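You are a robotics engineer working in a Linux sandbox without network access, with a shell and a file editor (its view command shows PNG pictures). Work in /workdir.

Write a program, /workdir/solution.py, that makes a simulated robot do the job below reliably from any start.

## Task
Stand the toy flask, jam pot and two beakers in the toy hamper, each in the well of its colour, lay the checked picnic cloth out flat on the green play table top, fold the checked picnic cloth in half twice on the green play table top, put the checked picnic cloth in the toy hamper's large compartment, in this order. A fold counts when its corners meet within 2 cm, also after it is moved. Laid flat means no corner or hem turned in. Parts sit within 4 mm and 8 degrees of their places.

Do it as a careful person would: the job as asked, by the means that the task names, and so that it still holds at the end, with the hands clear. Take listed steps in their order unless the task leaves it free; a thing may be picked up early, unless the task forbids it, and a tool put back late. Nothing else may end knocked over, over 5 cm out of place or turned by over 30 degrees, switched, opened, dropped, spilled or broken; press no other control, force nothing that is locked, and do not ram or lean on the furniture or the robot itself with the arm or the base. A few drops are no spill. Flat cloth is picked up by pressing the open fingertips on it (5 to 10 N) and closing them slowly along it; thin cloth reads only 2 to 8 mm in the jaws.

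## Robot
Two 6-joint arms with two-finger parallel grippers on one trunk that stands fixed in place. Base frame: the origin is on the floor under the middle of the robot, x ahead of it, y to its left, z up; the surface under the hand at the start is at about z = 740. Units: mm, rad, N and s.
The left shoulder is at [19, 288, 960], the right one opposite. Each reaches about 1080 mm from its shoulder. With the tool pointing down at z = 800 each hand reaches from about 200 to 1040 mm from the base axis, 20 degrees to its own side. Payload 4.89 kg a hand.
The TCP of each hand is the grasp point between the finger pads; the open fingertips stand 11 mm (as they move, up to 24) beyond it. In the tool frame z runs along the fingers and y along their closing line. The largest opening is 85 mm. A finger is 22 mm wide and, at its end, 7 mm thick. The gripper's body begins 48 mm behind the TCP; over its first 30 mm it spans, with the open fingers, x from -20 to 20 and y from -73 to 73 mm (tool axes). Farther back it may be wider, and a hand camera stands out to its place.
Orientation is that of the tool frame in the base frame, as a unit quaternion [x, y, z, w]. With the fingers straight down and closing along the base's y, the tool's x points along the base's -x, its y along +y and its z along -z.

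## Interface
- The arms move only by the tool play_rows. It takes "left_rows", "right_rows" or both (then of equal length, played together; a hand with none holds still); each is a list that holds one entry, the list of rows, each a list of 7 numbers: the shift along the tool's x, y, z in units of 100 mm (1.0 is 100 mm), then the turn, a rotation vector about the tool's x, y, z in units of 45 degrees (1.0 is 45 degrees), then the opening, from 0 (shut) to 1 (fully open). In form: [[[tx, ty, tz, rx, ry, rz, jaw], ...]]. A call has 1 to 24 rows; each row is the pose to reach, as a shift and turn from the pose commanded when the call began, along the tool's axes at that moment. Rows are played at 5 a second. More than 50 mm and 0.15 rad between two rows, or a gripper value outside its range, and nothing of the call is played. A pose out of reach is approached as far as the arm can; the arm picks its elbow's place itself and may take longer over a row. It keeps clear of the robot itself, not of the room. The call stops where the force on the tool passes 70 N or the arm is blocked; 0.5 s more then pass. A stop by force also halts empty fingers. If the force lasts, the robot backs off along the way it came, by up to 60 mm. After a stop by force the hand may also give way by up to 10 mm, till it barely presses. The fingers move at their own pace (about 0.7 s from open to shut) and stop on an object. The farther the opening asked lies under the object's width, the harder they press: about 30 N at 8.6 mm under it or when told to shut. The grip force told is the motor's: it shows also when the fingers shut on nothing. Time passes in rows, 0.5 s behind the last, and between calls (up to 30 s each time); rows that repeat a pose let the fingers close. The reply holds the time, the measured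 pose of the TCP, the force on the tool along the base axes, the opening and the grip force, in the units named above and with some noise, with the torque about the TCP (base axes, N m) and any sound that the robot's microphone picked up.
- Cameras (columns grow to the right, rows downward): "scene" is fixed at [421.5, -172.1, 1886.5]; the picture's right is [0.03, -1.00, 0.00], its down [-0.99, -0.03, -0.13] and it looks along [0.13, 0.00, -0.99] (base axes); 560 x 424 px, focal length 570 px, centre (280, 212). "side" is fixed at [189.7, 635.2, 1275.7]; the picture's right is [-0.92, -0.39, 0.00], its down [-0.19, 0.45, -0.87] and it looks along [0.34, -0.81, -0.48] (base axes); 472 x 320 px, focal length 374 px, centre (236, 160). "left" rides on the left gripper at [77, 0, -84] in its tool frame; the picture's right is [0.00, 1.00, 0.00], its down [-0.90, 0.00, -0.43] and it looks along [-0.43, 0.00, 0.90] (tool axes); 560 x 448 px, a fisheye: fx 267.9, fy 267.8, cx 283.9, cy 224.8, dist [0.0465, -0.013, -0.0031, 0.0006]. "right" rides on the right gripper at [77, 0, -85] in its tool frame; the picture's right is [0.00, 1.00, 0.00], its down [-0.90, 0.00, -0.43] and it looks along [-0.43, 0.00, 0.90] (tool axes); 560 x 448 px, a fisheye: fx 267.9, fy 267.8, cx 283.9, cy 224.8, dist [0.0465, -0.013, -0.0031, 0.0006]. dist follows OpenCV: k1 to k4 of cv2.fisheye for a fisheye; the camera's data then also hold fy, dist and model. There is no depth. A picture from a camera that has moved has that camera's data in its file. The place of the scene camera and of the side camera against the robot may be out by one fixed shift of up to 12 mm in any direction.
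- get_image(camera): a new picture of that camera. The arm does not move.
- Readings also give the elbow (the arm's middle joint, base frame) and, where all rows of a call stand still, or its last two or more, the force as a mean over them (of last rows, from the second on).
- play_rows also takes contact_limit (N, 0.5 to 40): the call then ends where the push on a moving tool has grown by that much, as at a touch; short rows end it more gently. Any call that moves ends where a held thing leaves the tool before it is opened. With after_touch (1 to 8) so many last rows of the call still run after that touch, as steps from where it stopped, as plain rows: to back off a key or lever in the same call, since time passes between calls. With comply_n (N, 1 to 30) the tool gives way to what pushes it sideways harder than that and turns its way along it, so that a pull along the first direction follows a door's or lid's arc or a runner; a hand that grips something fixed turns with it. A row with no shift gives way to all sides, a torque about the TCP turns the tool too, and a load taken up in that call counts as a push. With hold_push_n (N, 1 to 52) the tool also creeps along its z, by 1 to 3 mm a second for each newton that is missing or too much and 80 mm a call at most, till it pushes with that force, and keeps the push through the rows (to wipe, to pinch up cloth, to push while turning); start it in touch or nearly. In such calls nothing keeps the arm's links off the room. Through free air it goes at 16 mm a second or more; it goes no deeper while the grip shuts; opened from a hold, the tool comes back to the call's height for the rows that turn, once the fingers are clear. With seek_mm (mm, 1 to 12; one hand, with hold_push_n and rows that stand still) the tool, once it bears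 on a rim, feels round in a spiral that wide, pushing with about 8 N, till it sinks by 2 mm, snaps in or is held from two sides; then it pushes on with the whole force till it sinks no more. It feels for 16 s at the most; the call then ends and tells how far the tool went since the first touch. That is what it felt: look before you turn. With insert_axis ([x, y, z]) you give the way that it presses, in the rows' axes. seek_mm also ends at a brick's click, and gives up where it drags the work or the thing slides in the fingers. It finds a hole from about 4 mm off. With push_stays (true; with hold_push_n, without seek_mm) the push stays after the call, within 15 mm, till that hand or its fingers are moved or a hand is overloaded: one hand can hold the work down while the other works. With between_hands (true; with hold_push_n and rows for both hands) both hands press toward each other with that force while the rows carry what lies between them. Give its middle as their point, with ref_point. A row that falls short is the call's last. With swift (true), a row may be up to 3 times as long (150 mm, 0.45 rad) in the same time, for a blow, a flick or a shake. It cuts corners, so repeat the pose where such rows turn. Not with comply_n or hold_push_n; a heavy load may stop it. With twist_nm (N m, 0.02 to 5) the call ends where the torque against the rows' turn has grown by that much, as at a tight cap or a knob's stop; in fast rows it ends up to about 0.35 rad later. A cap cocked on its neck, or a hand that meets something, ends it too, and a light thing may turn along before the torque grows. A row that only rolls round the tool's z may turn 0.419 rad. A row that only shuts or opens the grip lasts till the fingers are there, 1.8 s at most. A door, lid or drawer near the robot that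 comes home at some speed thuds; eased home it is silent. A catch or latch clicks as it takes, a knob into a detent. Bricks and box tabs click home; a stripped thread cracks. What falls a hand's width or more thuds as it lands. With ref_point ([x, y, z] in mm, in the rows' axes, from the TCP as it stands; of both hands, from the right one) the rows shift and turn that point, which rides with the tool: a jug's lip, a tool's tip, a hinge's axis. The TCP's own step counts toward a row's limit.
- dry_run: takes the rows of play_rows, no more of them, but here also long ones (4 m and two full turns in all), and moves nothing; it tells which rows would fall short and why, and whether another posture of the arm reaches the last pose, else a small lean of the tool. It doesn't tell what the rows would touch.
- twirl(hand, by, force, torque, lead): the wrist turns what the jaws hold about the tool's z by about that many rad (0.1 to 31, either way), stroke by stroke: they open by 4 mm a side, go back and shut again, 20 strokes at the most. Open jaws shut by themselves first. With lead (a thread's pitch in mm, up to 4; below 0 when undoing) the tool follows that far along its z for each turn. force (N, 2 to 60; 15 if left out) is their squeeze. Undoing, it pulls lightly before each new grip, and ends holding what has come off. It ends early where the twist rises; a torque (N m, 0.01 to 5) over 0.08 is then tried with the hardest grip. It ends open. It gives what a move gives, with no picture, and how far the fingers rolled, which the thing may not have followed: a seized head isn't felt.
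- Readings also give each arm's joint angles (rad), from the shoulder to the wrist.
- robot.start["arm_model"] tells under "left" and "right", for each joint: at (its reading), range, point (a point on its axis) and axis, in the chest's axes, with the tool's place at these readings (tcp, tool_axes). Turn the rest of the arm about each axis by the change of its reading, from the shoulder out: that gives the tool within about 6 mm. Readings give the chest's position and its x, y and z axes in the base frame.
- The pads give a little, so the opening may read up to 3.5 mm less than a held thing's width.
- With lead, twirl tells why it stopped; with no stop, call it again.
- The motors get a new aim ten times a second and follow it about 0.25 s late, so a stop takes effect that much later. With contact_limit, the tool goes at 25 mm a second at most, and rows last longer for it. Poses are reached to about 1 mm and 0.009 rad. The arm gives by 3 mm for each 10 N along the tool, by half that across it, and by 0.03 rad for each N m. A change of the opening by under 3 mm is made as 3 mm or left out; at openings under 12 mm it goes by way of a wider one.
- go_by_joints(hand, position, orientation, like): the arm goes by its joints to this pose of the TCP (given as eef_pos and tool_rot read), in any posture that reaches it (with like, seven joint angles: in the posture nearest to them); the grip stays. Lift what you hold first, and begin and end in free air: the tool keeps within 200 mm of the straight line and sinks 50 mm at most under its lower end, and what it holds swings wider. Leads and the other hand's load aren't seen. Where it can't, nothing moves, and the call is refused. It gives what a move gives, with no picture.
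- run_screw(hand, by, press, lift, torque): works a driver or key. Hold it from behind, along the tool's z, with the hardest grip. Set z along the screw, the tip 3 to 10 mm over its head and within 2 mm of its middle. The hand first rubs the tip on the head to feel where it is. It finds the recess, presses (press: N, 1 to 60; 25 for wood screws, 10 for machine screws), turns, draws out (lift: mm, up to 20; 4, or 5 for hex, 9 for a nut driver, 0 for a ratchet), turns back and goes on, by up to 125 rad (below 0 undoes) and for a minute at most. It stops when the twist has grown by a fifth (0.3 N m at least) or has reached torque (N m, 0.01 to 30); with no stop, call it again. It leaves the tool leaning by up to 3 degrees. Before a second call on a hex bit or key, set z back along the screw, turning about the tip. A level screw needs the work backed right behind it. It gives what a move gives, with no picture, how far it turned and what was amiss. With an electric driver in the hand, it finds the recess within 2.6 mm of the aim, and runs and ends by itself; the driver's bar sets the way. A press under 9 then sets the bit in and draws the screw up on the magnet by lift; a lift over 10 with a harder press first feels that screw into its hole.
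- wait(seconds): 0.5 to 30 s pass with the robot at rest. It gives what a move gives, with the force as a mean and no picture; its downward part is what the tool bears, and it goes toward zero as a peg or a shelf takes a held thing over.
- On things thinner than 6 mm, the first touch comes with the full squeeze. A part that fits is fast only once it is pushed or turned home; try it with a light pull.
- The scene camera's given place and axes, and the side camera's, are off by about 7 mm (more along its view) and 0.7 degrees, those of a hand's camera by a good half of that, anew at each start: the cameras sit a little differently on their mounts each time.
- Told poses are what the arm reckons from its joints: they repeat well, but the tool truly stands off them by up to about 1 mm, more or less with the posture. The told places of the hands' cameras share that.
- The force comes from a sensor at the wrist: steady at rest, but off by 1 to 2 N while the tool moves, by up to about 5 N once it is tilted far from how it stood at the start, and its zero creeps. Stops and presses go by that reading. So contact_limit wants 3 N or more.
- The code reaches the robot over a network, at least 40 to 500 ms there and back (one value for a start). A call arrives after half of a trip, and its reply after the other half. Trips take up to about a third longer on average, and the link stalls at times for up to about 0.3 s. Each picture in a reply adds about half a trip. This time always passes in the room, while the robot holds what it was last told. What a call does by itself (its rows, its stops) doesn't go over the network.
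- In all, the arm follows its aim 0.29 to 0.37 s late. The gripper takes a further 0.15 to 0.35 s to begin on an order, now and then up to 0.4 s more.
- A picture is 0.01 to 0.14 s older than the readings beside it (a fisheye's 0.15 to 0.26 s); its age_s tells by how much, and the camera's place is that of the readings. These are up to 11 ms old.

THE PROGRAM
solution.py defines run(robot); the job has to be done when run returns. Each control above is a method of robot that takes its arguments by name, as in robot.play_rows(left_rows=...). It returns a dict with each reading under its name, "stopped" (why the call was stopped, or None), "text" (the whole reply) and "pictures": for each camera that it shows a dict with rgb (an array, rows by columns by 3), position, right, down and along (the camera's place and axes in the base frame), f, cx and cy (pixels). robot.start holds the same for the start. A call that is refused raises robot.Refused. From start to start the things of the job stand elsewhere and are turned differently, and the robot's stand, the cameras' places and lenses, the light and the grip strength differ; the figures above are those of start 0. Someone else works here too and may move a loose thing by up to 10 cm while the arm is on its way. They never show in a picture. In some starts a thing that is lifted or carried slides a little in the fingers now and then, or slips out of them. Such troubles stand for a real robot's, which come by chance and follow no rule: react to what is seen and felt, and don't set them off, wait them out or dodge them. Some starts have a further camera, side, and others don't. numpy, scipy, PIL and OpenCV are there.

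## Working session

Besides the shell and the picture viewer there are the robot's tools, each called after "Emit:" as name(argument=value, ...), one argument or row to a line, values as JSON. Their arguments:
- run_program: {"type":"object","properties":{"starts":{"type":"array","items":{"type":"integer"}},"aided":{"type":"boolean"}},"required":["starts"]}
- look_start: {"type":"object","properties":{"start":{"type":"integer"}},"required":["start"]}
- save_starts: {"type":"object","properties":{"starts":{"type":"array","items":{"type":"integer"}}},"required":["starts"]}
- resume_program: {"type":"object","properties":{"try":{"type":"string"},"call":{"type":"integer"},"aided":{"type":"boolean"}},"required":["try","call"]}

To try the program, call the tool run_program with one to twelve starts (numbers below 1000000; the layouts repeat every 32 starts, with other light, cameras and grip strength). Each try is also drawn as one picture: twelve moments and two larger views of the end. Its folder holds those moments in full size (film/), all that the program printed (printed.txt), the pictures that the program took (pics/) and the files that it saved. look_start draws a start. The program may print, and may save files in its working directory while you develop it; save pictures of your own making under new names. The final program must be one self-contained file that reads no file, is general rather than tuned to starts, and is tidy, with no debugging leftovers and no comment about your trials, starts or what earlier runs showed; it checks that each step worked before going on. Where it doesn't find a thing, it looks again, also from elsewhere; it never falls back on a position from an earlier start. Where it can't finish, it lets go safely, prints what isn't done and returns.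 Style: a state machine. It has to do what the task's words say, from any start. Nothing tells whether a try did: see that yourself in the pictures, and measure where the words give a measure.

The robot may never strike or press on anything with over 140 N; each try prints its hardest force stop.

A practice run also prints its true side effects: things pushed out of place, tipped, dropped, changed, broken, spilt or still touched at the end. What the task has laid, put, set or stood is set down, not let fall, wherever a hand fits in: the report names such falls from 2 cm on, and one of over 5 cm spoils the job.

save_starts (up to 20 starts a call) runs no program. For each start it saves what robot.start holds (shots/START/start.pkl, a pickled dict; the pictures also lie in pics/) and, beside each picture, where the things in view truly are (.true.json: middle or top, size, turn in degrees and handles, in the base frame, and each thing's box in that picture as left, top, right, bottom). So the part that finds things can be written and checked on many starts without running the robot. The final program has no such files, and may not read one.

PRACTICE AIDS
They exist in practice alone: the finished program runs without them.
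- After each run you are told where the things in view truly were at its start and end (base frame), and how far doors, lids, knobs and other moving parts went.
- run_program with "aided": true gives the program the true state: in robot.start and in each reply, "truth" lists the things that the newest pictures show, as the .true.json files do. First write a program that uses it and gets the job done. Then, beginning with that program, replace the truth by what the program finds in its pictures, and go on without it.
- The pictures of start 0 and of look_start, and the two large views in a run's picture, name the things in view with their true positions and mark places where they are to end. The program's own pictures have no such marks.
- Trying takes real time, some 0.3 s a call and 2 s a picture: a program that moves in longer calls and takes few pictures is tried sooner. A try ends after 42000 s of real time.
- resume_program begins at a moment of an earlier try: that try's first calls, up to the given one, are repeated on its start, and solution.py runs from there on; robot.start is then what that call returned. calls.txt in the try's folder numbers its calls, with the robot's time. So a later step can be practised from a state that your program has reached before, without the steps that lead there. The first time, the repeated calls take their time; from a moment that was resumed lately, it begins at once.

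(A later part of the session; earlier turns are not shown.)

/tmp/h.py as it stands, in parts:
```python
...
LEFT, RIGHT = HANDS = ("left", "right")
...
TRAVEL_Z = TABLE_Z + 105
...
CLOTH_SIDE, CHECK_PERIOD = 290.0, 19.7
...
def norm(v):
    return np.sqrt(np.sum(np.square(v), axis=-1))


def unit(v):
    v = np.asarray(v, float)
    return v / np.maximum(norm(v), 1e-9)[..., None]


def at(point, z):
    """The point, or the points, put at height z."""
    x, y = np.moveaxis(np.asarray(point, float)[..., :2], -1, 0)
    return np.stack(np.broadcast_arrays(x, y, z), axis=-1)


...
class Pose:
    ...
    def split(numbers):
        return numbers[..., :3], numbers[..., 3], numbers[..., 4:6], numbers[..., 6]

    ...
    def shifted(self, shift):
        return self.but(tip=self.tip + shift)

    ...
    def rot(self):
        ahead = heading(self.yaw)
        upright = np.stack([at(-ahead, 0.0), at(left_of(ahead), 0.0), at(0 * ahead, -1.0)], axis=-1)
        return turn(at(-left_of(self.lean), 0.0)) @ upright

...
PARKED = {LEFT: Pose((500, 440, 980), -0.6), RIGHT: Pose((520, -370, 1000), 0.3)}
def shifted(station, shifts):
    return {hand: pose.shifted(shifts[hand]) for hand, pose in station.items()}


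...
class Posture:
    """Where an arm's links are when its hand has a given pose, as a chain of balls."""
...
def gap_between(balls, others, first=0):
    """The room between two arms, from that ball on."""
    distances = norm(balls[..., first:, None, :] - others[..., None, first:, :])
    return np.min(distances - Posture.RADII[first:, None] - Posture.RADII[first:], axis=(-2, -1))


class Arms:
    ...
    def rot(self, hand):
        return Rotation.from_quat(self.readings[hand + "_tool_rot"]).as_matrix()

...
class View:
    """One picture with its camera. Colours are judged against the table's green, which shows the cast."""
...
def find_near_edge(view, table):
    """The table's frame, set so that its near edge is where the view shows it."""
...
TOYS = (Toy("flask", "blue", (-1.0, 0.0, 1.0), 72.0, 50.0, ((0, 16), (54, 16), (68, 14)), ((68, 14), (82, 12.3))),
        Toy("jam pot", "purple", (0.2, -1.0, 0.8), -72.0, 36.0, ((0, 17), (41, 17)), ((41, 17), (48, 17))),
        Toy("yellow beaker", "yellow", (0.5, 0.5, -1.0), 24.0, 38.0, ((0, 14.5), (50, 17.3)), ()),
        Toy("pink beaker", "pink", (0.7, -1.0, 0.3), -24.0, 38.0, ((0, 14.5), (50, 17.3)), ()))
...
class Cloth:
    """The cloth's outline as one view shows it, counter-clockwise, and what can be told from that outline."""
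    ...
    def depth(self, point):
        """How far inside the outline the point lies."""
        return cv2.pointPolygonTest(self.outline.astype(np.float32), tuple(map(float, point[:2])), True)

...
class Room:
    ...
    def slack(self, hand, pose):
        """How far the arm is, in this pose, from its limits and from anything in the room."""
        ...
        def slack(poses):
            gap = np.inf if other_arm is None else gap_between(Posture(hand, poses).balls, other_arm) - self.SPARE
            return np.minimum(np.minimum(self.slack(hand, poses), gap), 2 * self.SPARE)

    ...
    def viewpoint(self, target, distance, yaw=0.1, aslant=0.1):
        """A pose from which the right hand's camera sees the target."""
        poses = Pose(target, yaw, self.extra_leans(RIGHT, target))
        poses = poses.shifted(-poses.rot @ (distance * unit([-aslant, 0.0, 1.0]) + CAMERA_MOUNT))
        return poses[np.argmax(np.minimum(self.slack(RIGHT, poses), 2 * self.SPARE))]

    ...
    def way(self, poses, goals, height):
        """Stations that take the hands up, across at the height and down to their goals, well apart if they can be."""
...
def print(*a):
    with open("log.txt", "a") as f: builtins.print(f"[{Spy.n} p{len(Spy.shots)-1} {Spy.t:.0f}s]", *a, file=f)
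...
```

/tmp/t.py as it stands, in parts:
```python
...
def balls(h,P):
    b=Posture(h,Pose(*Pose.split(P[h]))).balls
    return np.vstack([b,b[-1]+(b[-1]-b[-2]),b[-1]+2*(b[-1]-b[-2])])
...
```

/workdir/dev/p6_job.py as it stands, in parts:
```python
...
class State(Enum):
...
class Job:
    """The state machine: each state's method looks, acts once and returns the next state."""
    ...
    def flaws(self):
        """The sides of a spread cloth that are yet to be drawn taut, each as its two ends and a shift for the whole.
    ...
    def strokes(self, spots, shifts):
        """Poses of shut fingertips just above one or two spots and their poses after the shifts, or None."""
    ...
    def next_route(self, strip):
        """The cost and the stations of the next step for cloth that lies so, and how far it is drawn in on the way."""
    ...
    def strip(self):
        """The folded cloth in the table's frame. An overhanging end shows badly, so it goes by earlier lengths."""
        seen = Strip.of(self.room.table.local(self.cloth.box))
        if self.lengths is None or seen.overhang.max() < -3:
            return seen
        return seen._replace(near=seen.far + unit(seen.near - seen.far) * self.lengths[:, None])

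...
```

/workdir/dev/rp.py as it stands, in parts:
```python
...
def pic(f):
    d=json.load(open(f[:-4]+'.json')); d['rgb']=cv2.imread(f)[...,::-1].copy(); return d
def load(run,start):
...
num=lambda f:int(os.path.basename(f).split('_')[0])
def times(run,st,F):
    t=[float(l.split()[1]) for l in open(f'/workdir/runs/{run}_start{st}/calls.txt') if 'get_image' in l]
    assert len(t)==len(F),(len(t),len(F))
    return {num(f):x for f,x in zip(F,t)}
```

```bash
cd /workdir/dev; cat rp.py; echo ----; cat r353.py; echo ----; sed -n 415,436p ../runs/048_start380/calls.txt | cut -c1-330; ls ../runs/048_start380/ ../runs/048_start380/film
```

```text
import json,glob,os,sys
exec(open(os.environ.get('SOL','/workdir/solution.py')).read().split('\nimport time, builtins')[0])
np.set_printoptions(precision=1, suppress=True, linewidth=200, legacy="1.25")
def pic(f):
    d=json.load(open(f[:-4]+'.json')); d['rgb']=cv2.imread(f)[...,::-1].copy(); return d
def load(run,start):
    D=f'/workdir/runs/{run}_start{start}/pics/'
    F=sorted(glob.glob(D+'*_right.png'),key=lambda f:int(os.path.basename(f).split('_')[0]))[1:]
    vs=[View(pic(D+f'000_{c}.png'),np.zeros(6)) for c in('scene','left','right')]
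    table=find_table(vs); sights=[]
    for f in F[:3]:
        v=View(pic(f),np.zeros(6)); sights.append((v,find_hamper(v,table)))
    err,hamper=calibrate(sights,sights[-1][1])
    t2=find_table([View(pic(F[3]),err),*(v for v,_ in sights)])
    return F,err,Room(t2,hamper)
num=lambda f:int(os.path.basename(f).split('_')[0])
def times(run,st,F):
    t=[float(l.split()[1]) for l in open(f'/workdir/runs/{run}_start{st}/calls.txt') if 'get_image' in l]
    assert len(t)==len(F),(len(t),len(F))
    return {num(f):x for f,x in zip(F,t)}
----
exec(open('rp.py').read())
def setup(st,tf):
    F,err,room=load('047',st); T=times('047',st,F); room.stood=list(TOYS)
    S=[(float(l.split()[0]),l) for l in open(f'/workdir/runs/047_start{st}/printed.txt') if l.split()[1:2]==['s']]
    i=[i for i,(t,l) in enumerate(S) if 'again' in l][tf]
    before=lambda t:[f for f in F if T[num(f)]<=t+.6]
    j=Job.__new__(Job); j.room=room; j.cloth_steps_done=2; j.lengths=None
    for k in (i-1,i):
        v=View(pic(before(S[k][0])[-1]),err); room.table=find_near_edge(v,room.table); j.cloth=Cloth(v,room.table,room.hamper); s=j.strip()
        if k<i: j.lengths=norm(s.far-s.near)
    cost,route,drawn=j.next_route(s)
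    mid=F[len(before(S[i][0]))+1]; ex=-drawn*heading(room.table.yaw)
    sh=dict(zip(HANDS,at(j.cloth.slid(View(pic(mid),err),room.table.world(s.far),ex)-ex,0)))
    return room,s,cost,route,drawn,sh
def hg(room,hand,pose):
    b=Posture(hand,pose).balls; l=room.hamper.local(b)
    g=np.min([np.hypot(norm(np.maximum(np.abs(l-m)-h,0)),np.maximum(b[...,2]-HAMPER_RIM_Z,0)) for m,h in HAMPER_WALLS],axis=0)-Posture.RADII
    k=g.argmin(); return "%.0f b%d %s"%(g[k],k,np.r_[l[k],b[k,2]-740].round())
if __name__=='__main__':
  for st,tf in ((353,0),(326,0),(326,1),(320,0),(323,0),(329,0),(332,0)):
    room,s,cost,route,drawn,sh=setup(st,tf); print(st,tf,'cost %.2f'%cost,drawn,'near',s.near.round().tolist(),'shift',sh[LEFT][:2],'yaw',route.land[-1][LEFT].yaw.round(1),route.land[-1][LEFT].lean)
    print('   ',[hg(room,LEFT,x[LEFT].shifted(sh[LEFT])) for x in (*route.land[-2:],*route.leave[1:])])
----
415 1215.6 s play_rows
416 1217.8 s play_rows
417 1219.6 s play_rows
418 1221.6 s play_rows
419 1224.6 s play_rows
420 1226.5 s play_rows
421 1231.1 s play_rows
422 1231.5 s get_image
423 1238.2 s play_rows
424 1241.6 s play_rows
425 1242.0 s get_image
426 1246.5 s play_rows
427 1248.5 s play_rows
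428 1249.8 s play_rows
429 1251.9 s play_rows
430 1253.9 s play_rows
431 1255.8 s play_rows
432 1257.1 s play_rows
433 1258.3 s play_rows
434 1259.6 s play_rows
435 1260.9 s play_rows
436 1262.2 s play_rows
../runs/048_start380/:
calls.txt
film
film.png
pics
printed.txt
solution.py

../runs/048_start380/film:
00_0s.png
01_39s.png
02_77s.png
03_124s.png
04_192s.png
05_277s.png
06_432s.png
07_602s.png
08_793s.png
09_934s.png
10_1106s.png
11_1276s.png
```

View /workdir/runs/048_start380/film.png

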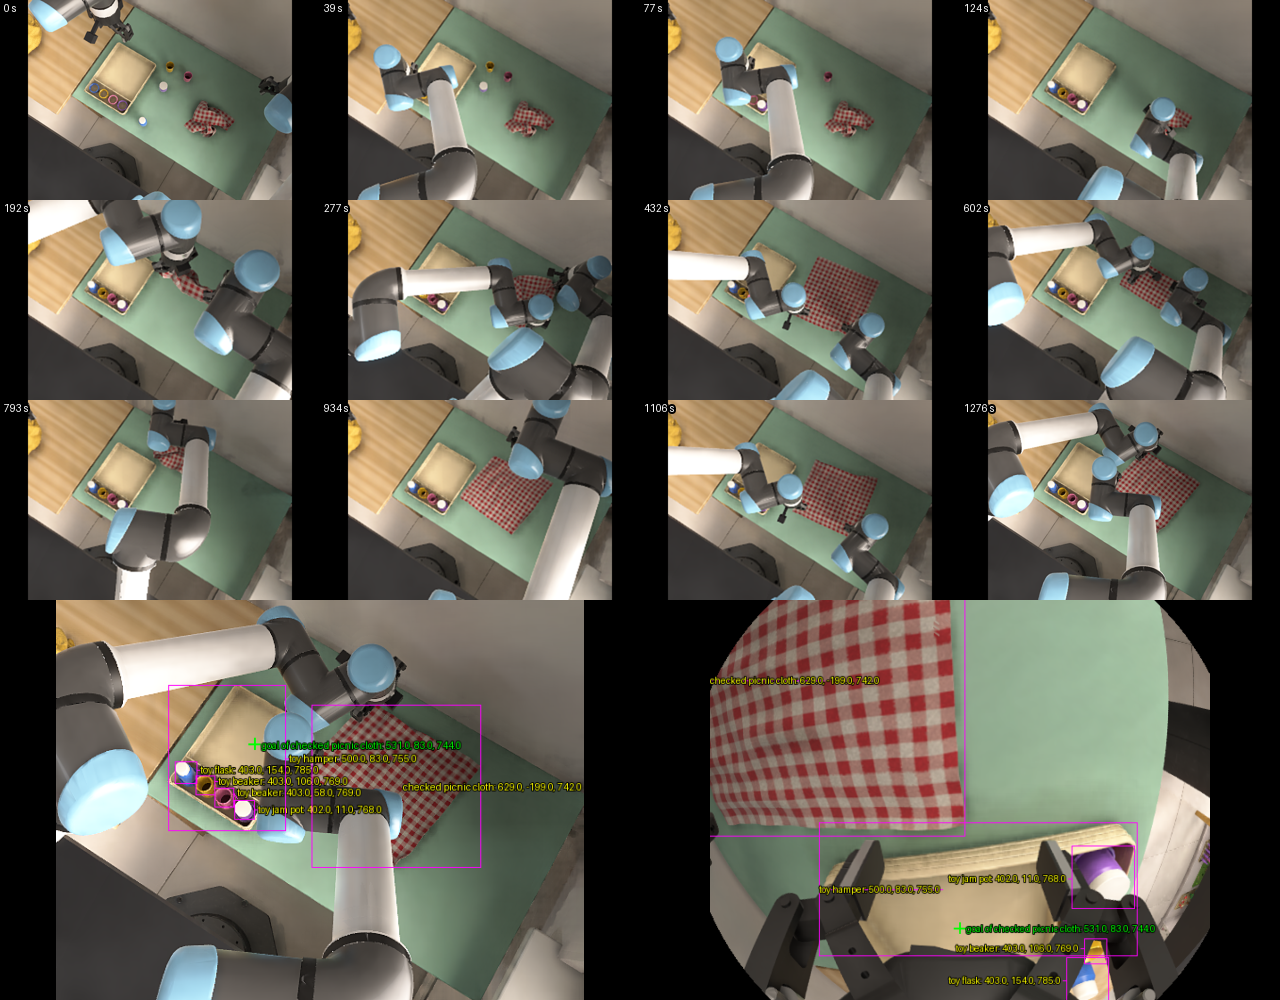

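```bash
cd /workdir/dev; sed -n 430,500p p5_plan.py | tail -32; cat hook.py | head -80; ls ../runs/048_start380/pics | tail -8; cat ../runs/048_start380/printed.txt | head -30
```

```text
                [held.opened(opening, 0, -depth * (opening / widest) ** 2) for opening in openings])

    def folding(self, drawn, lean):
        """The route that lays the near end on the far one, once the cloth is drawn that far toward the robot."""
        inset, along = 15, unit(self.far - self.near)
        tips = self.tips(inset + SLACK)
        beyond_tips = (tips - self.near)[:, :1] - 1 + drawn / 30
        across = norm(tips[0] - tips[1]) / 2 * unit(self.far - self.far.mean(axis=0))
        start, end = tips - (drawn, 0), self.far.mean(axis=0) + across - along * beyond_tips + (-drawn, 2)
        rising = [(-0.06, 50, 0.4)] if drawn else [(0.03, 20, 0.25), (0.16, 56, 0.8)]
        rising += [(0.33, 105, 1.3), (0.5, norm(end - start).mean() / 2 - 14, np.pi / 2)]
        lift, land = ([Step(start + part * (end - start) - 3 * np.sin(roll) * OUTWARD, height, roll, leaning)
                       for part, height, roll, leaning in half] for half in (
            [(part, height, roll, min(lean + height / 300, 1.05)) for part, height, roll in rising],
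            [(0.67, 105, 1.85, 1.05), (0.85, 52, 2.35, 0.95), (0.96, 24, 2.9, 0.85), (1.0, 11, np.pi, 0.85)]))
        return Route(*self.scoop(inset, lean), lift, land, land[-1].leaving(inset + SLACK + 8, 2))

    def packing(self, place, lean):
        """The route that hangs the cloth by its near end and draws it over the far rim into the compartment's frame.

        The rim combs the free corners backward.
        """
        inset = 20
        tips = self.tips(inset + SLACK)
        length, across = np.mean(self.far[:, 0] - tips[:, 0]), norm(tips[0] - tips[1]) / 2 * OUTWARD
        behind, over, short, end = (place.world(across + (x, 0)) for x in (114, 40, -20, CLOTH_SIDE / 4 - length))
        lift = [Step(tips + (ahead, 0), height, roll, min(lean + height / 300, 1.0)) for ahead, height, roll in (
            (0, 14, 0.0), (10, 32, 0.3), (70, 120, 0.8), (110, length + 50, 0.9))]
        land = [Step(behind, length + 12, 0.9, 1.0), Step(over, 102, 0.7, 0.9), Step(short, 55, 0.35, 0.8),
                Step(end + 2 * OUTWARD, 15, 0.0, 0.55)]
        lift.append(Step(behind, length + 50, 0.9, 1.0))
        return Route(*self.scoop(inset, lean), lift, land, land[-1].leaving(19, 16))


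import time, builtins, traceback, pickle
np.set_printoptions(precision=1, suppress=True, linewidth=250, legacy="1.25")
class Spy:
    n = 0; t = 0; truth = {}; t0 = time.time(); shots = []
    def __init__(s, robot):
        s.r = robot; s.start = robot.start; s.Refused = robot.Refused; s.see(robot.start)
    def see(s, rep):
        Spy.t = rep.get("time_s", Spy.t)
        b = [t for t in rep.get("truth", []) if t["name"] == "toy beaker"]
        for t in rep.get("truth", []): Spy.truth[t["name"]] = t
        if b: Spy.truth["beakers"] = b
    def __getattr__(s, name):
        def call(**kw):
            rep = getattr(s.r, name)(**kw); Spy.n += 1; s.see(rep)
            extra = [l[:110] for l in rep["text"].split("\n") if l and not l.startswith(("left_", "right_", "time_s", "chest", "left joints", "right joints", "stops so far", "hardest press")) and "as was asked" not in l]
            if extra and name != "get_image": print("  !", rep.get("left_width"), rep.get("right_width"), extra)
            if name == "get_image":
                Spy.shots.append(dict(n=Spy.n, cam=kw["camera"], truth=rep.get("truth")))
            return rep
        return call
def print(*a):
    with open("log.txt", "a") as f: builtins.print(f"[{Spy.n} p{len(Spy.shots)-1} {Spy.t:.0f}s]", *a, file=f)
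def TC():
    t = Spy.truth.get("checked picnic cloth")
    return np.array(t["own_corners"]) if t else None
def TS():
    t = Spy.truth.get("checked picnic cloth")
    return " ".join("%d,%d,%d" % (c[0], c[1], c[2] - 740) for c in t["own_corners"]) + f" open {t['lies_open']} top {t['top_z']-740:.0f}" if t else ""
def TID(p):
    c = TC()
    if c is None: return "?"
    d = norm(c[:, :2] - p); return int(d.argmin()) if d.min() < 20 else "-"
def SNAP(job, tag):
    if Spy.truth:
        job.arms.look("side" if "side" in job.arms.robot.start.get("pictures", {}) else "scene"); print(" ", tag, TS())
def PICS(job, tag):
    if Spy.truth:
        for h in HANDS: job.arms.look(h)
    print(" ", tag, [job.arms.width(h) for h in HANDS], TS())
run_plain = run
def run(robot):
    try: run_plain(Spy(robot))
    except Exception: print("CRASH", traceback.format_exc()[-900:]); builtins.print("CRASH")
    print("real", int(time.time() - Spy.t0))
    pickle.dump(dict(shots=Spy.shots, keep=KEEP), open("shots.pkl", "wb"))
KEEP = {}
464_right.json
464_right.png
466_right.json
466_right.png
479_right.json
479_right.png
482_right.json
482_right.png
    0 s  find the table and the hamper
   18 s  stand the toys in their wells
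   23 s  stand the toys in their wells
   44 s  stand the toys in their wells
   64 s  stand the toys in their wells
   84 s  stand the toys in their wells
  105 s  stand the toys in their wells
  109 s  lay the cloth out flat
  158 s  lay the cloth out flat
  232 s  lay the cloth out flat
  291 s  lay the cloth out flat
  355 s  smooth the cloth
  372 s  smooth the cloth
  392 s  smooth the cloth
  408 s  smooth the cloth
  426 s  smooth the cloth
  443 s  turn a corner of the cloth out
  459 s  turn a corner of the cloth out
  475 s  lay the cloth out flat
  518 s  smooth the cloth
  536 s  turn a corner of the cloth out
  552 s  fold the cloth in half
  589 s  slide the folded cloth to the table's edge
  618 s  slide the folded cloth to the table's edge
  637 s  fold the cloth in half again
  697 s  lay the cloth out flat
  746 s  lay the cloth out flat
  799 s  lay the cloth out flat
  850 s  lay the cloth out flat
  910 s  smooth the cloth
```

```bash
cd /workdir/dev; cat > r380.py <<'E'
exec(open('rp.py').read())
F,err,room=load('048',380); T=times('048',380,F); room.stood=list(TOYS)
print([(num(f),T[num(f)]) for f in F[-4:]])
v=View(pic(F[-2]),err); room.table=find_near_edge(v,room.table); print(room.table,room.hamper)
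class A:
    def poses(s,h=HANDS): return {LEFT:PARKED[LEFT],RIGHT:room.viewpoint(at(j.cloth.centre,740),440)}
j=Job.__new__(Job); j.room=room; j.cloth=Cloth(v,room.table,room.hamper); j.smoothed=[]; j.visits=Counter(); j.arms=A()
j.visits[State.LAY_FLAT]=11
(one,other),shift=j.flaws()[0]; print(one,other,shift)
cloth=j.cloth; middle=(one+other)/2; along=unit(other-one)
for inset in (16,40,70,100,130):
    line = middle + inset * unit(cloth.centre - middle) + np.arange(-170, 171)[:, None] * along
    line = line[[cloth.depth(point) > 0 for point in line]]
    stroke = max(CLOTH_SIDE + 8 - len(line), 8) / 2 * along
    r=j.strokes(line[[9,-10]],(shift-stroke,shift+stroke))
    if r: break
print(inset)
poses,ends=r
for s in (poses,ends):
    for h in HANDS: print(h,s[h].numbers,'slack',room.slack(h,s[h]),Posture(h,s[h]).slack)
    print('gap',gap_between(*(Posture(h,s[h]).balls for h in HANDS)))
d=json.load(open(F[-1][:-4]+'.json')); print(d)
lif={h:p.shifted(-40*p.rot[:,2]) for h,p in ends.items()}
print('gap',gap_between(*(Posture(h,lif[h]).balls for h in HANDS)),[room.slack(h,lif[h]) for h in HANDS])
print(Posture(LEFT,lif[LEFT]).balls.round()); print(Posture(RIGHT,lif[RIGHT]).balls.round())
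w=room.way(lif,{LEFT:PARKED[LEFT],RIGHT:room.viewpoint(at(cloth.centre,740),440)},TRAVEL_Z)
for s in w or []: print({h:p.numbers for h,p in s.items()})
E
python3 r380.py
```

```text
[(464, 1179.6), (466, 1196.5), (479, 1231.5), (482, 1242.0)]
Frame(origin=array([ 575., -185.]), yaw=0.0) Frame(origin=array([499.5,  81.9]), yaw=-0.005295637045364769)
[758.4 -79.6] [526. -39.] [0. 0.]
16
left [752.  -94.7 748.   -1.7   0.    0.    0. ] slack 13.611750578496299 56.10434102723343
right [531.4 -56.1 748.    1.4  -0.   -0.    0. ] slack 24.372682358674496 193.25428206068182
gap 28.359514163927855
left [779.1 -99.4 748.   -1.7   0.2  -0.2   0. ] slack 8.731287057198301 108.23976593423015
right [504.3 -51.4 748.    1.4  -0.   -0.    0. ] slack 19.784237285855824 196.04284094848393
gap 33.96831650964634
{'position': [517.3, -131.7, 855.9], 'right': [-0.9849, 0.173, -0.0026], 'down': [0.1553, 0.89, 0.4288], 'along': [0.0766, 0.4218, -0.9034], 'f': 267.9, 'cx': 283.9, 'cy': 224.8, 'fy': 267.8, 'dist': [0.0465, -0.013, -0.0031, 0.0006], 'model': 'fisheye', 'age_s': 0.206}
gap 27.594269858970947 [18.313734005807646, 32.81272982933127]
[[ 769.  -91.  800.]
 [ 763.  -90.  799.]
 [ 777.  -86.  847.]
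 [ 735.  -79.  836.]
 [ 789.  -84.  880.]
 [ 709.  -71.  858.]
 [ 758.    1.  879.]
 [ 746.  -20.  912.]
 [ 743.  -73.  893.]
 [ 731.  -65.  939.]
 [ 719.  -56.  987.]
 [ 706.  -46. 1040.]
 [ 663.  -25. 1026.]
 [ 620.   -4. 1011.]
 [ 649.   56. 1011.]
 [ 679.  116. 1011.]
 [ 602.  154. 1059.]
 [ 526.  191. 1107.]
 [ 449.  229. 1156.]
 [ 373.  267. 1204.]
 [ 313.  146. 1204.]
 [ 235.  185. 1143.]
 [ 157.  223. 1082.]
 [  79.  261. 1021.]
 [   1.  300.  960.]]
[[ 501.  -51.  802.]
 [ 507.  -52.  802.]
 [ 483.  -48.  846.]
 [ 526.  -55.  846.]
 [ 463.  -44.  875.]
 [ 546.  -59.  875.]
 [ 491. -127.  896.]
 [ 496. -101.  926.]
 [ 504.  -51.  900.]
 [ 504.  -51.  948.]
 [ 504.  -51.  998.]
 [ 504.  -51. 1054.]
 [ 459.  -74. 1054.]
 [ 415.  -96. 1054.]
 [ 444. -156. 1054.]
 [ 474. -216. 1054.]
 [ 414. -246. 1125.]
 [ 353. -275. 1196.]
 [ 293. -305. 1268.]
 [ 232. -335. 1339.]
 [ 173. -215. 1339.]
 [ 130. -236. 1244.]
 [  87. -257. 1149.]
 [  44. -279. 1055.]
 [   1. -300.  960.]]
{'left': array([769.5, -92.5, 845. ,  -1.7,   0.2,  -0.2,   0. ]), 'right': array([504.3, -51.4, 845. ,   1.4,  -0. ,  -0. ,   0. ])}
{'left': array([634.8, 173.7, 883.1,  -1.2,   0.1,  -0.1,  42.5]), 'right': array([ 583. , -126.8,  928.9,    0.7,   -0. ,   -0. ,   42.5])}
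{'left': array([500. , 440. , 980. ,  -0.6,   0. ,   0. ,  85. ]), 'right': array([ 661.7, -202.3, 1069.8,    0.1,    0. ,    0. ,   85. ])}
{'left': array([500. , 440. , 980. ,  -0.6,   0. ,   0. ,  85. ]), 'right': array([ 661.7, -202.3, 1069.8,    0.1,    0. ,    0. ,   85. ])}
```

View /workdir/runs/048_start380/film/11_1276s.png

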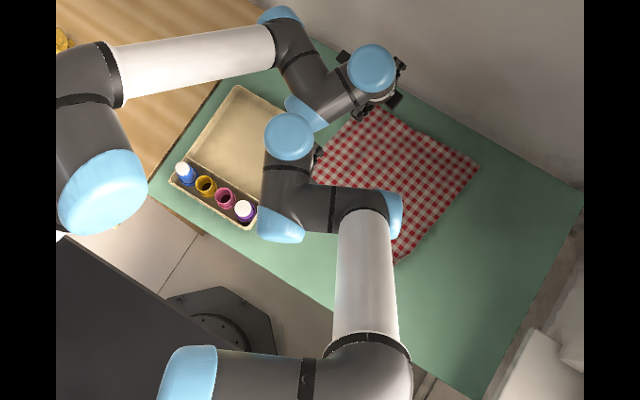

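```bash
cd /workdir/dev; grep -n "" ../runs/048_start386/printed.txt | sed -n 14,52p | cut -c1-330; awk '$2>455 && $2<560' ../runs/048_start386/calls.txt | tr '\n' ';'; echo; grep -n -A1 -B2 "While" ../runs/048_start371/printed.txt | cut -c1-150 | head -120
```

```text
14:  370 s  turn a corner of the cloth out
15:  384 s  turn a corner of the cloth out
16:  398 s  fold the cloth in half
17:  440 s  slide the folded cloth to the table's edge
18:  465 s  slide the folded cloth to the table's edge
19:  482 s  fold the cloth in half again
20:While trying to fold the cloth in half again: a hand has met the table
21:  513 s  fold the cloth in half again
22:While trying to fold the cloth in half again: stopped in row 6 (right hand): the force on the tool passed its limit at 104 N (the readings are from after the stop); the commanded pose is now the measured one
23:  541 s  fold the cloth in half again
24:While trying to fold the cloth in half again: a hand has met the table
25:  571 s  lay the cloth out flat
26:  618 s  lay the cloth out flat
27:  688 s  lay the cloth out flat
28:  754 s  lay the cloth out flat
29:While trying to lay the cloth out flat: the hands do not hold one edge of the cloth
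30:  801 s  lay the cloth out flat
31:  844 s  lay the cloth out flat
32:  901 s  lay the cloth out flat
33:  965 s  smooth the cloth
34:  983 s  smooth the cloth
35:  999 s  smooth the cloth
36: 1015 s  smooth the cloth
37: 1029 s  smooth the cloth
38: 1044 s  lay the cloth out flat
39: 1089 s  smooth the cloth
40: 1103 s  smooth the cloth
41: 1117 s  smooth the cloth
42: 1131 s  smooth the cloth
43: 1147 s  smooth the cloth
44: 1161 s  lay the cloth out flat
45: 1211 s  smooth the cloth
46: 1226 s  smooth the cloth
47: 1242 s  smooth the cloth
48: 1256 s  smooth the cloth
49: 1270 s  draw the cloth square
50: 1284 s  draw the cloth square
51: 1297 s  fold the cloth in half
52: 1336 s  slide the folded cloth to the table's edge
180 456.6 s play_rows;181 458.3 s play_rows;182 460.6 s play_rows;183 465.3 s play_rows;184 465.3 s get_image;185 471.2 s play_rows;186 471.3 s get_image;187 474.5 s play_rows;188 477.2 s play_rows;189 482.1 s play_rows;190 482.1 s get_image;191 488.6 s play_rows;192 490.5 s play_rows;193 490.6 s get_image;194 492.4 s play_rows;195 495.1 s play_rows;196 496.0 s play_rows;197 499.1 s play_rows;198 500.0 s play_rows;199 501.1 s play_rows;200 503.2 s play_rows;201 508.7 s play_rows;202 510.6 s play_rows;203 512.9 s play_rows;204 513.0 s get_image;205 519.0 s play_rows;206 520.5 s play_rows;207 520.6 s get_image;208 522.4 s play_rows;209 525.0 s play_rows;210 525.9 s play_rows;211 529.0 s play_rows;212 529.9 s play_rows;213 531.6 s play_rows;214 537.2 s play_rows;215 538.7 s play_rows;216 541.0 s play_rows;217 541.0 s get_image;218 547.2 s play_rows;219 548.7 s play_rows;220 548.7 s get_image;221 550.5 s play_rows;222 553.3 s play_rows;223 554.2 s play_rows;224 557.5 s play_rows;225 558.4 s play_rows;
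77- 2034 s  slide the folded cloth to the table's edge
78- 2046 s  put the cloth in the hamper
79:While trying to put the cloth in the hamper: a finger has come down on the table's edge
80- 2063 s  slide the folded cloth to the table's edge
81- 2073 s  put the cloth in the hamper
82:While trying to put the cloth in the hamper: a finger has come down on the table's edge
83- 2091 s  put the cloth in the hamper
--
102- 2766 s  slide the folded cloth to the table's edge
103- 2782 s  fold the cloth in half again
104:While trying to fold the cloth in half again: a finger has come down on the table's edge
105- 2802 s  fold the cloth in half again
106:While trying to fold the cloth in half again: a finger has come down on the table's edge
107- 2822 s  fold the cloth in half again
108:While trying to fold the cloth in half again: a finger has come down on the table's edge
109- 2843 s  lay the cloth out flat
--
133- 3657 s  lay the cloth out flat
134- 3707 s  lay the cloth out flat
135:While trying to lay the cloth out flat: stopped in row 3 (right hand): the held thing left the tool; the commanded pose is now the measured one
136- 3734 s  lay the cloth out flat
--
154- 4154 s  slide the folded cloth to the table's edge
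155- 4165 s  put the cloth in the hamper
156:While trying to put the cloth in the hamper: a finger has come down on the table's edge
157- 4182 s  slide the folded cloth to the table's edge
158- 4192 s  put the cloth in the hamper
159:While trying to put the cloth in the hamper: a finger has come down on the table's edge
160- 4209 s  slide the folded cloth to the table's edge
--
162- 4231 s  slide the folded cloth to the table's edge
163- 4241 s  put the cloth in the hamper
164:While trying to put the cloth in the hamper: a finger has come down on the table's edge
165- 4258 s  lay the cloth out flat
--
175- 4543 s  slide the folded cloth to the table's edge
176- 4559 s  fold the cloth in half again
177:While trying to fold the cloth in half again: a finger has come down on the table's edge
178- 4579 s  fold the cloth in half again
179:While trying to fold the cloth in half again: a finger has come down on the table's edge
180- 4599 s  fold the cloth in half again
181:While trying to fold the cloth in half again: a finger has come down on the table's edge
182- 4620 s  lay the cloth out flat
--
196- 4948 s  slide the folded cloth to the table's edge
197- 4965 s  fold the cloth in half again
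198:While trying to fold the cloth in half again: a finger has come down on the table's edge
199- 4985 s  fold the cloth in half again
200:While trying to fold the cloth in half again: the jaws have missed a layer of the cloth
201- 5022 s  slide the folded cloth to the table's edge
202- 5042 s  slide the folded cloth to the table's edge
203- 5059 s  fold the cloth in half again
204:While trying to fold the cloth in half again: a finger has come down on the table's edge
205- 5080 s  lay the cloth out flat
--
231- 5911 s  slide the folded cloth to the table's edge
232- 5931 s  fold the cloth in half again
233:While trying to fold the cloth in half again: the jaws have missed a layer of the cloth
234- 5972 s  slide the folded cloth to the table's edge
```

```bash
cd /workdir/runs; for d in 047_* 048_*; do echo "$d: $(grep -h While $d/printed.txt | sed 's/While trying to //' | cut -c1-90 | sort | uniq -c | tr '\n' '|')"; done
```

```text
047_start320: 
047_start323: 
047_start326:       1 lay the cloth out flat: the cloth has been moved|      1 lay the cloth out flat: the hands do not hold one edge of the cloth|
047_start329: 
047_start332: 
047_start335:       1 lay the cloth out flat: stopped in row 21 (left hand): the held thing left the tool; the c|
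047_start338: 
047_start341: 
047_start344:       1 lay the cloth out flat: the cloth has been moved|      1 lay the cloth out flat: the cloth has slipped out of the jaws|
047_start347: 
047_start350:       1 slide the folded cloth to the table's edge: the left hand fell short of its pose|      1 stand the toys in their wells: the yellow beaker is not where it was|
047_start353: 
048_start356: 
048_start359: 
048_start362: 
048_start365: 
048_start368:       1 stand the toys in their wells: stopped in row 6 (right hand): the held thing left the tool|
048_start371:       8 fold the cloth in half again: a finger has come down on the table's edge|      2 fold the cloth in half again: the jaws have missed a layer of the cloth|      1 lay the cloth out flat: stopped in row 3 (right hand): the held thing left the tool; the c|      5 put the cloth in the hamper: a finger has come down on the table's edge|
048_start374:       1 lay the cloth out flat: the left hand fell short of its pose|
048_start377:       1 lay the cloth out flat: stopped in row 15 (right hand): the held thing left the tool; the |
048_start380:      10 While letting go: the left hand fell short of its pose|      9 see how the cloth lies: the left hand fell short of its pose|
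048_start383: 
048_start386:       2 fold the cloth in half again: a hand has met the table|      1 fold the cloth in half again: stopped in row 6 (right hand): the force on the tool passed |      1 lay the cloth out flat: the hands do not hold one edge of the cloth|      9 slide the folded cloth to the table's edge: the cloth is out of the hands' reach|
048_start389:       1 lay the cloth out flat: stopped in row 3 (left hand): the held thing left the tool; the co|      1 lay the cloth out flat: stopped in row 3 (right hand): the held thing left the tool; the c|      1 lay the cloth out flat: stopped in row 4 (left hand): the held thing left the tool; the co|      1 lay the cloth out flat: there is no room to stretch the cloth|
```

```bash
cd /workdir/dev; ls ../runs/048_start386/film ../runs/048_start371/film; awk '$2>556 && $2<575' ../runs/048_start386/calls.txt | tr '\n' ';'; cat > r386.py <<'E'
exec(open('rp.py').read())
def states(run,st): return [(float(l.split()[0]),l.strip()) for l in open(f'/workdir/runs/{run}_start{st}/printed.txt') if l.split()[1:2]==['s']]
def setup(run,st,tf,flat=1.1,word='again'):
    F,err,room=load(run,st); T=times(run,st,F); room.stood=list(TOYS); room.flattest_scoop=flat
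    S=states(run,st)
    i=[i for i,(t,l) in enumerate(S) if word in l][tf]
    before=lambda t:[f for f in F if T[num(f)]<=t+.6]
    j=Job.__new__(Job); j.room=room; j.cloth_steps_done=2 if word=='again' else 3; j.lengths=None
    k0=max(k for k in range(i) if 'slide' in S[k][1])
    for k in (k0,i):
        v=View(pic(before(S[k][0])[-1]),err); room.table=find_near_edge(v,room.table); j.cloth=Cloth(v,room.table,room.hamper); s=j.strip()
        if k<i: j.lengths=norm(s.far-s.near)
    cost,route,drawn=j.next_route(s)
    return room,s,cost,route,drawn,F,err,T
if __name__=='__main__':
  for run,st,tf,flat in (('048',386,0,1.1),('048',386,1,1.0),('048',386,2,1.0),('048',374,0,1.1),('047',344,0,1.1)):
    room,s,cost,route,drawn,*_=setup(run,st,tf,flat); print(st,tf,'cost %.2f'%cost,drawn,'near',s.near.round().tolist(),room.table)
    for x in route.enter:
        print('   ',[(h[0],x[h].numbers.round(2).tolist(),int(room.slack(h,x[h])),int(Posture(h,x[h]).slack)) for h in HANDS])
    b=Posture(RIGHT,route.enter[-1][RIGHT]).balls.round(); print(b[[6,7,11,13,15,19]].tolist())
    b=Posture(LEFT,route.enter[-1][LEFT]).balls.round(); print(b[[6,7,11,13,15,19]].tolist())
E
python3 r386.py
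```

```text
../runs/048_start371/film:
00_0s.png
01_81s.png
02_267s.png
03_548s.png
04_1042s.png
05_1438s.png
06_2200s.png
07_3014s.png
08_3731s.png
09_4356s.png
10_5355s.png
11_6036s.png

../runs/048_start386/film:
00_0s.png
01_53s.png
02_109s.png
03_233s.png
04_380s.png
05_590s.png
06_912s.png
07_1137s.png
08_1401s.png
09_1820s.png
10_2241s.png
11_2699s.png
224 557.5 s play_rows;225 558.4 s play_rows;226 560.0 s play_rows;227 562.3 s play_rows;228 567.8 s play_rows;229 569.1 s play_rows;230 571.4 s play_rows;231 571.5 s get_image;386 0 cost 1.03 0 near [[-269.0, 57.0], [-267.0, -92.0]] Frame(origin=array([ 574.3, -185.3]), yaw=-0.001293496237489089)
    [('l', [310.57, -140.22, 773.44, -2.94, 0.18, -0.88, 59.88], 3, 87), ('r', [307.15, -260.81, 769.66, -0.0, -0.31, 0.74, 62.0], 21, 21)]
    [('l', [310.57, -140.22, 748.44, -2.94, 0.18, -0.88, 59.88], 3, 87), ('r', [299.08, -260.8, 746.42, -0.0, -0.31, 0.74, 62.0], 8, 8)]
    [('l', [316.57, -140.22, 748.44, -2.94, 0.18, -0.88, 59.88], 8, 86), ('r', [305.08, -260.81, 746.42, -0.0, -0.31, 0.74, 62.0], 11, 14)]
    [('l', [316.57, -140.22, 731.54, -2.94, 0.18, -0.88, 59.88], 5, 86), ('r', [299.39, -260.8, 734.26, -0.0, -0.31, 0.74, 62.0], 0, 7)]
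    [('l', [316.53, -166.22, 731.54, -2.94, 0.18, -0.88, 59.88], 1, 90), ('r', [299.43, -234.8, 734.26, -0.0, -0.31, 0.74, 62.0], 0, 4)]
[[256.0, -314.0, 831.0], [290.0, -331.0, 844.0], [374.0, -411.0, 920.0], [300.0, -379.0, 979.0], [246.0, -501.0, 979.0], [179.0, -472.0, 1365.0]]
[[375.0, -68.0, 799.0], [344.0, -50.0, 817.0], [275.0, 38.0, 897.0], [224.0, 86.0, 825.0], [315.0, 184.0, 825.0], [308.0, 190.0, 1217.0]]
386 1 cost 1.03 0 near [[-269.0, 56.0], [-268.0, -93.0]] Frame(origin=array([ 574.8, -185. ]), yaw=0.00013966957249200718)
    [('l', [311.04, -140.95, 773.44, -2.94, 0.18, -0.88, 59.88], 3, 87), ('r', [307.8, -261.3, 769.66, 0.0, -0.31, 0.74, 62.0], 22, 22)]
    [('l', [311.04, -140.95, 748.44, -2.94, 0.18, -0.88, 59.88], 3, 87), ('r', [299.73, -261.3, 746.42, 0.0, -0.31, 0.74, 62.0], 9, 9)]
    [('l', [317.04, -140.95, 748.44, -2.94, 0.18, -0.88, 59.88], 9, 87), ('r', [305.73, -261.3, 746.42, 0.0, -0.31, 0.74, 62.0], 11, 15)]
    [('l', [317.04, -140.95, 731.54, -2.94, 0.18, -0.88, 59.88], 5, 87), ('r', [300.04, -261.3, 734.26, 0.0, -0.31, 0.74, 62.0], 0, 8)]
    [('l', [317.05, -166.95, 731.54, -2.94, 0.18, -0.88, 59.88], 1, 90), ('r', [300.03, -235.3, 734.26, 0.0, -0.31, 0.74, 62.0], 0, 5)]
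[[257.0, -315.0, 831.0], [291.0, -332.0, 844.0], [374.0, -411.0, 920.0], [301.0, -379.0, 979.0], [247.0, -502.0, 979.0], [180.0, -472.0, 1364.0]]
[[376.0, -69.0, 799.0], [345.0, -51.0, 817.0], [276.0, 37.0, 897.0], [224.0, 85.0, 825.0], [316.0, 183.0, 825.0], [308.0, 190.0, 1217.0]]
386 2 cost 1.03 0 near [[-268.0, 57.0], [-268.0, -93.0]] Frame(origin=array([ 574.3, -185.2]), yaw=-0.0006788531894006411)
    [('l', [310.53, -140.35, 773.44, -2.94, 0.18, -0.88, 59.88], 3, 87), ('r', [307.19, -261.39, 769.66, -0.0, -0.31, 0.74, 62.0], 21, 21)]
    [('l', [310.53, -140.35, 748.44, -2.94, 0.18, -0.88, 59.88], 3, 87), ('r', [299.12, -261.39, 746.42, -0.0, -0.31, 0.74, 62.0], 8, 8)]
    [('l', [316.53, -140.36, 748.44, -2.94, 0.18, -0.88, 59.88], 8, 86), ('r', [305.12, -261.39, 746.42, -0.0, -0.31, 0.74, 62.0], 11, 14)]
    [('l', [316.53, -140.36, 731.54, -2.94, 0.18, -0.88, 59.88], 5, 86), ('r', [299.43, -261.39, 734.26, -0.0, -0.31, 0.74, 62.0], 0, 7)]
    [('l', [316.51, -166.36, 731.54, -2.94, 0.18, -0.88, 59.88], 1, 90), ('r', [299.45, -235.39, 734.26, -0.0, -0.31, 0.74, 62.0], 0, 4)]
[[256.0, -315.0, 831.0], [290.0, -332.0, 844.0], [374.0, -411.0, 920.0], [300.0, -379.0, 979.0], [246.0, -502.0, 979.0], [179.0, -472.0, 1365.0]]
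[[375.0, -68.0, 799.0], [344.0, -50.0, 817.0], [275.0, 38.0, 897.0], [224.0, 85.0, 825.0], [315.0, 184.0, 825.0], [308.0, 190.0, 1217.0]]
374 0 cost 1.03 0 near [[-267.0, 59.0], [-268.0, -88.0]] Frame(origin=array([ 576.7, -185.1]), yaw=-0.00039728085089785203)
    [('l', [312.93, -138.44, 773.44, -2.94, 0.18, -0.88, 59.88], 5, 87), ('r', [309.62, -256.15, 769.66, -0.0, -0.31, 0.74, 62.0], 23, 23)]
    [('l', [312.93, -138.44, 748.44, -2.94, 0.18, -0.88, 59.88], 5, 87), ('r', [301.55, -256.15, 746.42, -0.0, -0.31, 0.74, 62.0], 10, 10)]
    [('l', [318.93, -138.44, 748.44, -2.94, 0.18, -0.88, 59.88], 10, 86), ('r', [307.55, -256.15, 746.42, -0.0, -0.31, 0.74, 62.0], 11, 16)]
    [('l', [318.93, -138.44, 731.54, -2.94, 0.18, -0.88, 59.88], 5, 86), ('r', [301.86, -256.15, 734.26, -0.0, -0.31, 0.74, 62.0], 0, 9)]
    [('l', [318.92, -164.44, 731.54, -2.94, 0.18, -0.88, 59.88], 1, 90), ('r', [301.87, -230.15, 734.26, -0.0, -0.31, 0.74, 62.0], 0, 6)]
[[259.0, -310.0, 831.0], [293.0, -327.0, 844.0], [376.0, -406.0, 920.0], [302.0, -375.0, 979.0], [250.0, -499.0, 979.0], [183.0, -471.0, 1364.0]]
[[378.0, -66.0, 799.0], [346.0, -49.0, 817.0], [278.0, 40.0, 897.0], [226.0, 87.0, 826.0], [316.0, 186.0, 826.0], [310.0, 192.0, 1217.0]]
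344 0 cost 0.61 0 near [[-268.0, 51.0], [-268.0, -97.0]] Frame(origin=array([ 574.3, -383.3]), yaw=0.006792978437310193)
    [('l', [311.47, -351.72, 765.8, -2.93, 0.12, -0.59, 62.0], 25, 104), ('r', [309.36, -479.03, 773.45, -0.19, 0.21, 1.08, 47.84], 16, 81)]
    [('l', [311.47, -351.72, 740.8, -2.93, 0.12, -0.59, 62.0], 14, 104), ('r', [309.36, -479.03, 748.45, -0.19, 0.21, 1.08, 47.84], 12, 81)]
    [('l', [317.47, -351.68, 740.8, -2.93, 0.12, -0.59, 62.0], 12, 104), ('r', [315.36, -478.98, 748.45, -0.19, 0.21, 1.08, 47.84], 6, 84)]
    [('l', [317.47, -351.68, 735.79, -2.93, 0.12, -0.59, 62.0], 8, 104), ('r', [315.36, -478.98, 735.81, -0.19, 0.21, 1.08, 47.84], 6, 84)]
    [('l', [317.64, -377.68, 735.79, -2.93, 0.12, -0.59, 62.0], 13, 105), ('r', [315.18, -452.99, 735.81, -0.19, 0.21, 1.08, 47.84], 6, 61)]
[[221.0, -533.0, 785.0], [242.0, -564.0, 798.0], [270.0, -686.0, 856.0], [257.0, -638.0, 943.0], [127.0, -673.0, 943.0], [113.0, -619.0, 1332.0]]
[[380.0, -302.0, 825.0], [351.0, -291.0, 850.0], [287.0, -231.0, 955.0], [244.0, -158.0, 901.0], [360.0, -90.0, 901.0], [235.0, 121.0, 1206.0]]
```

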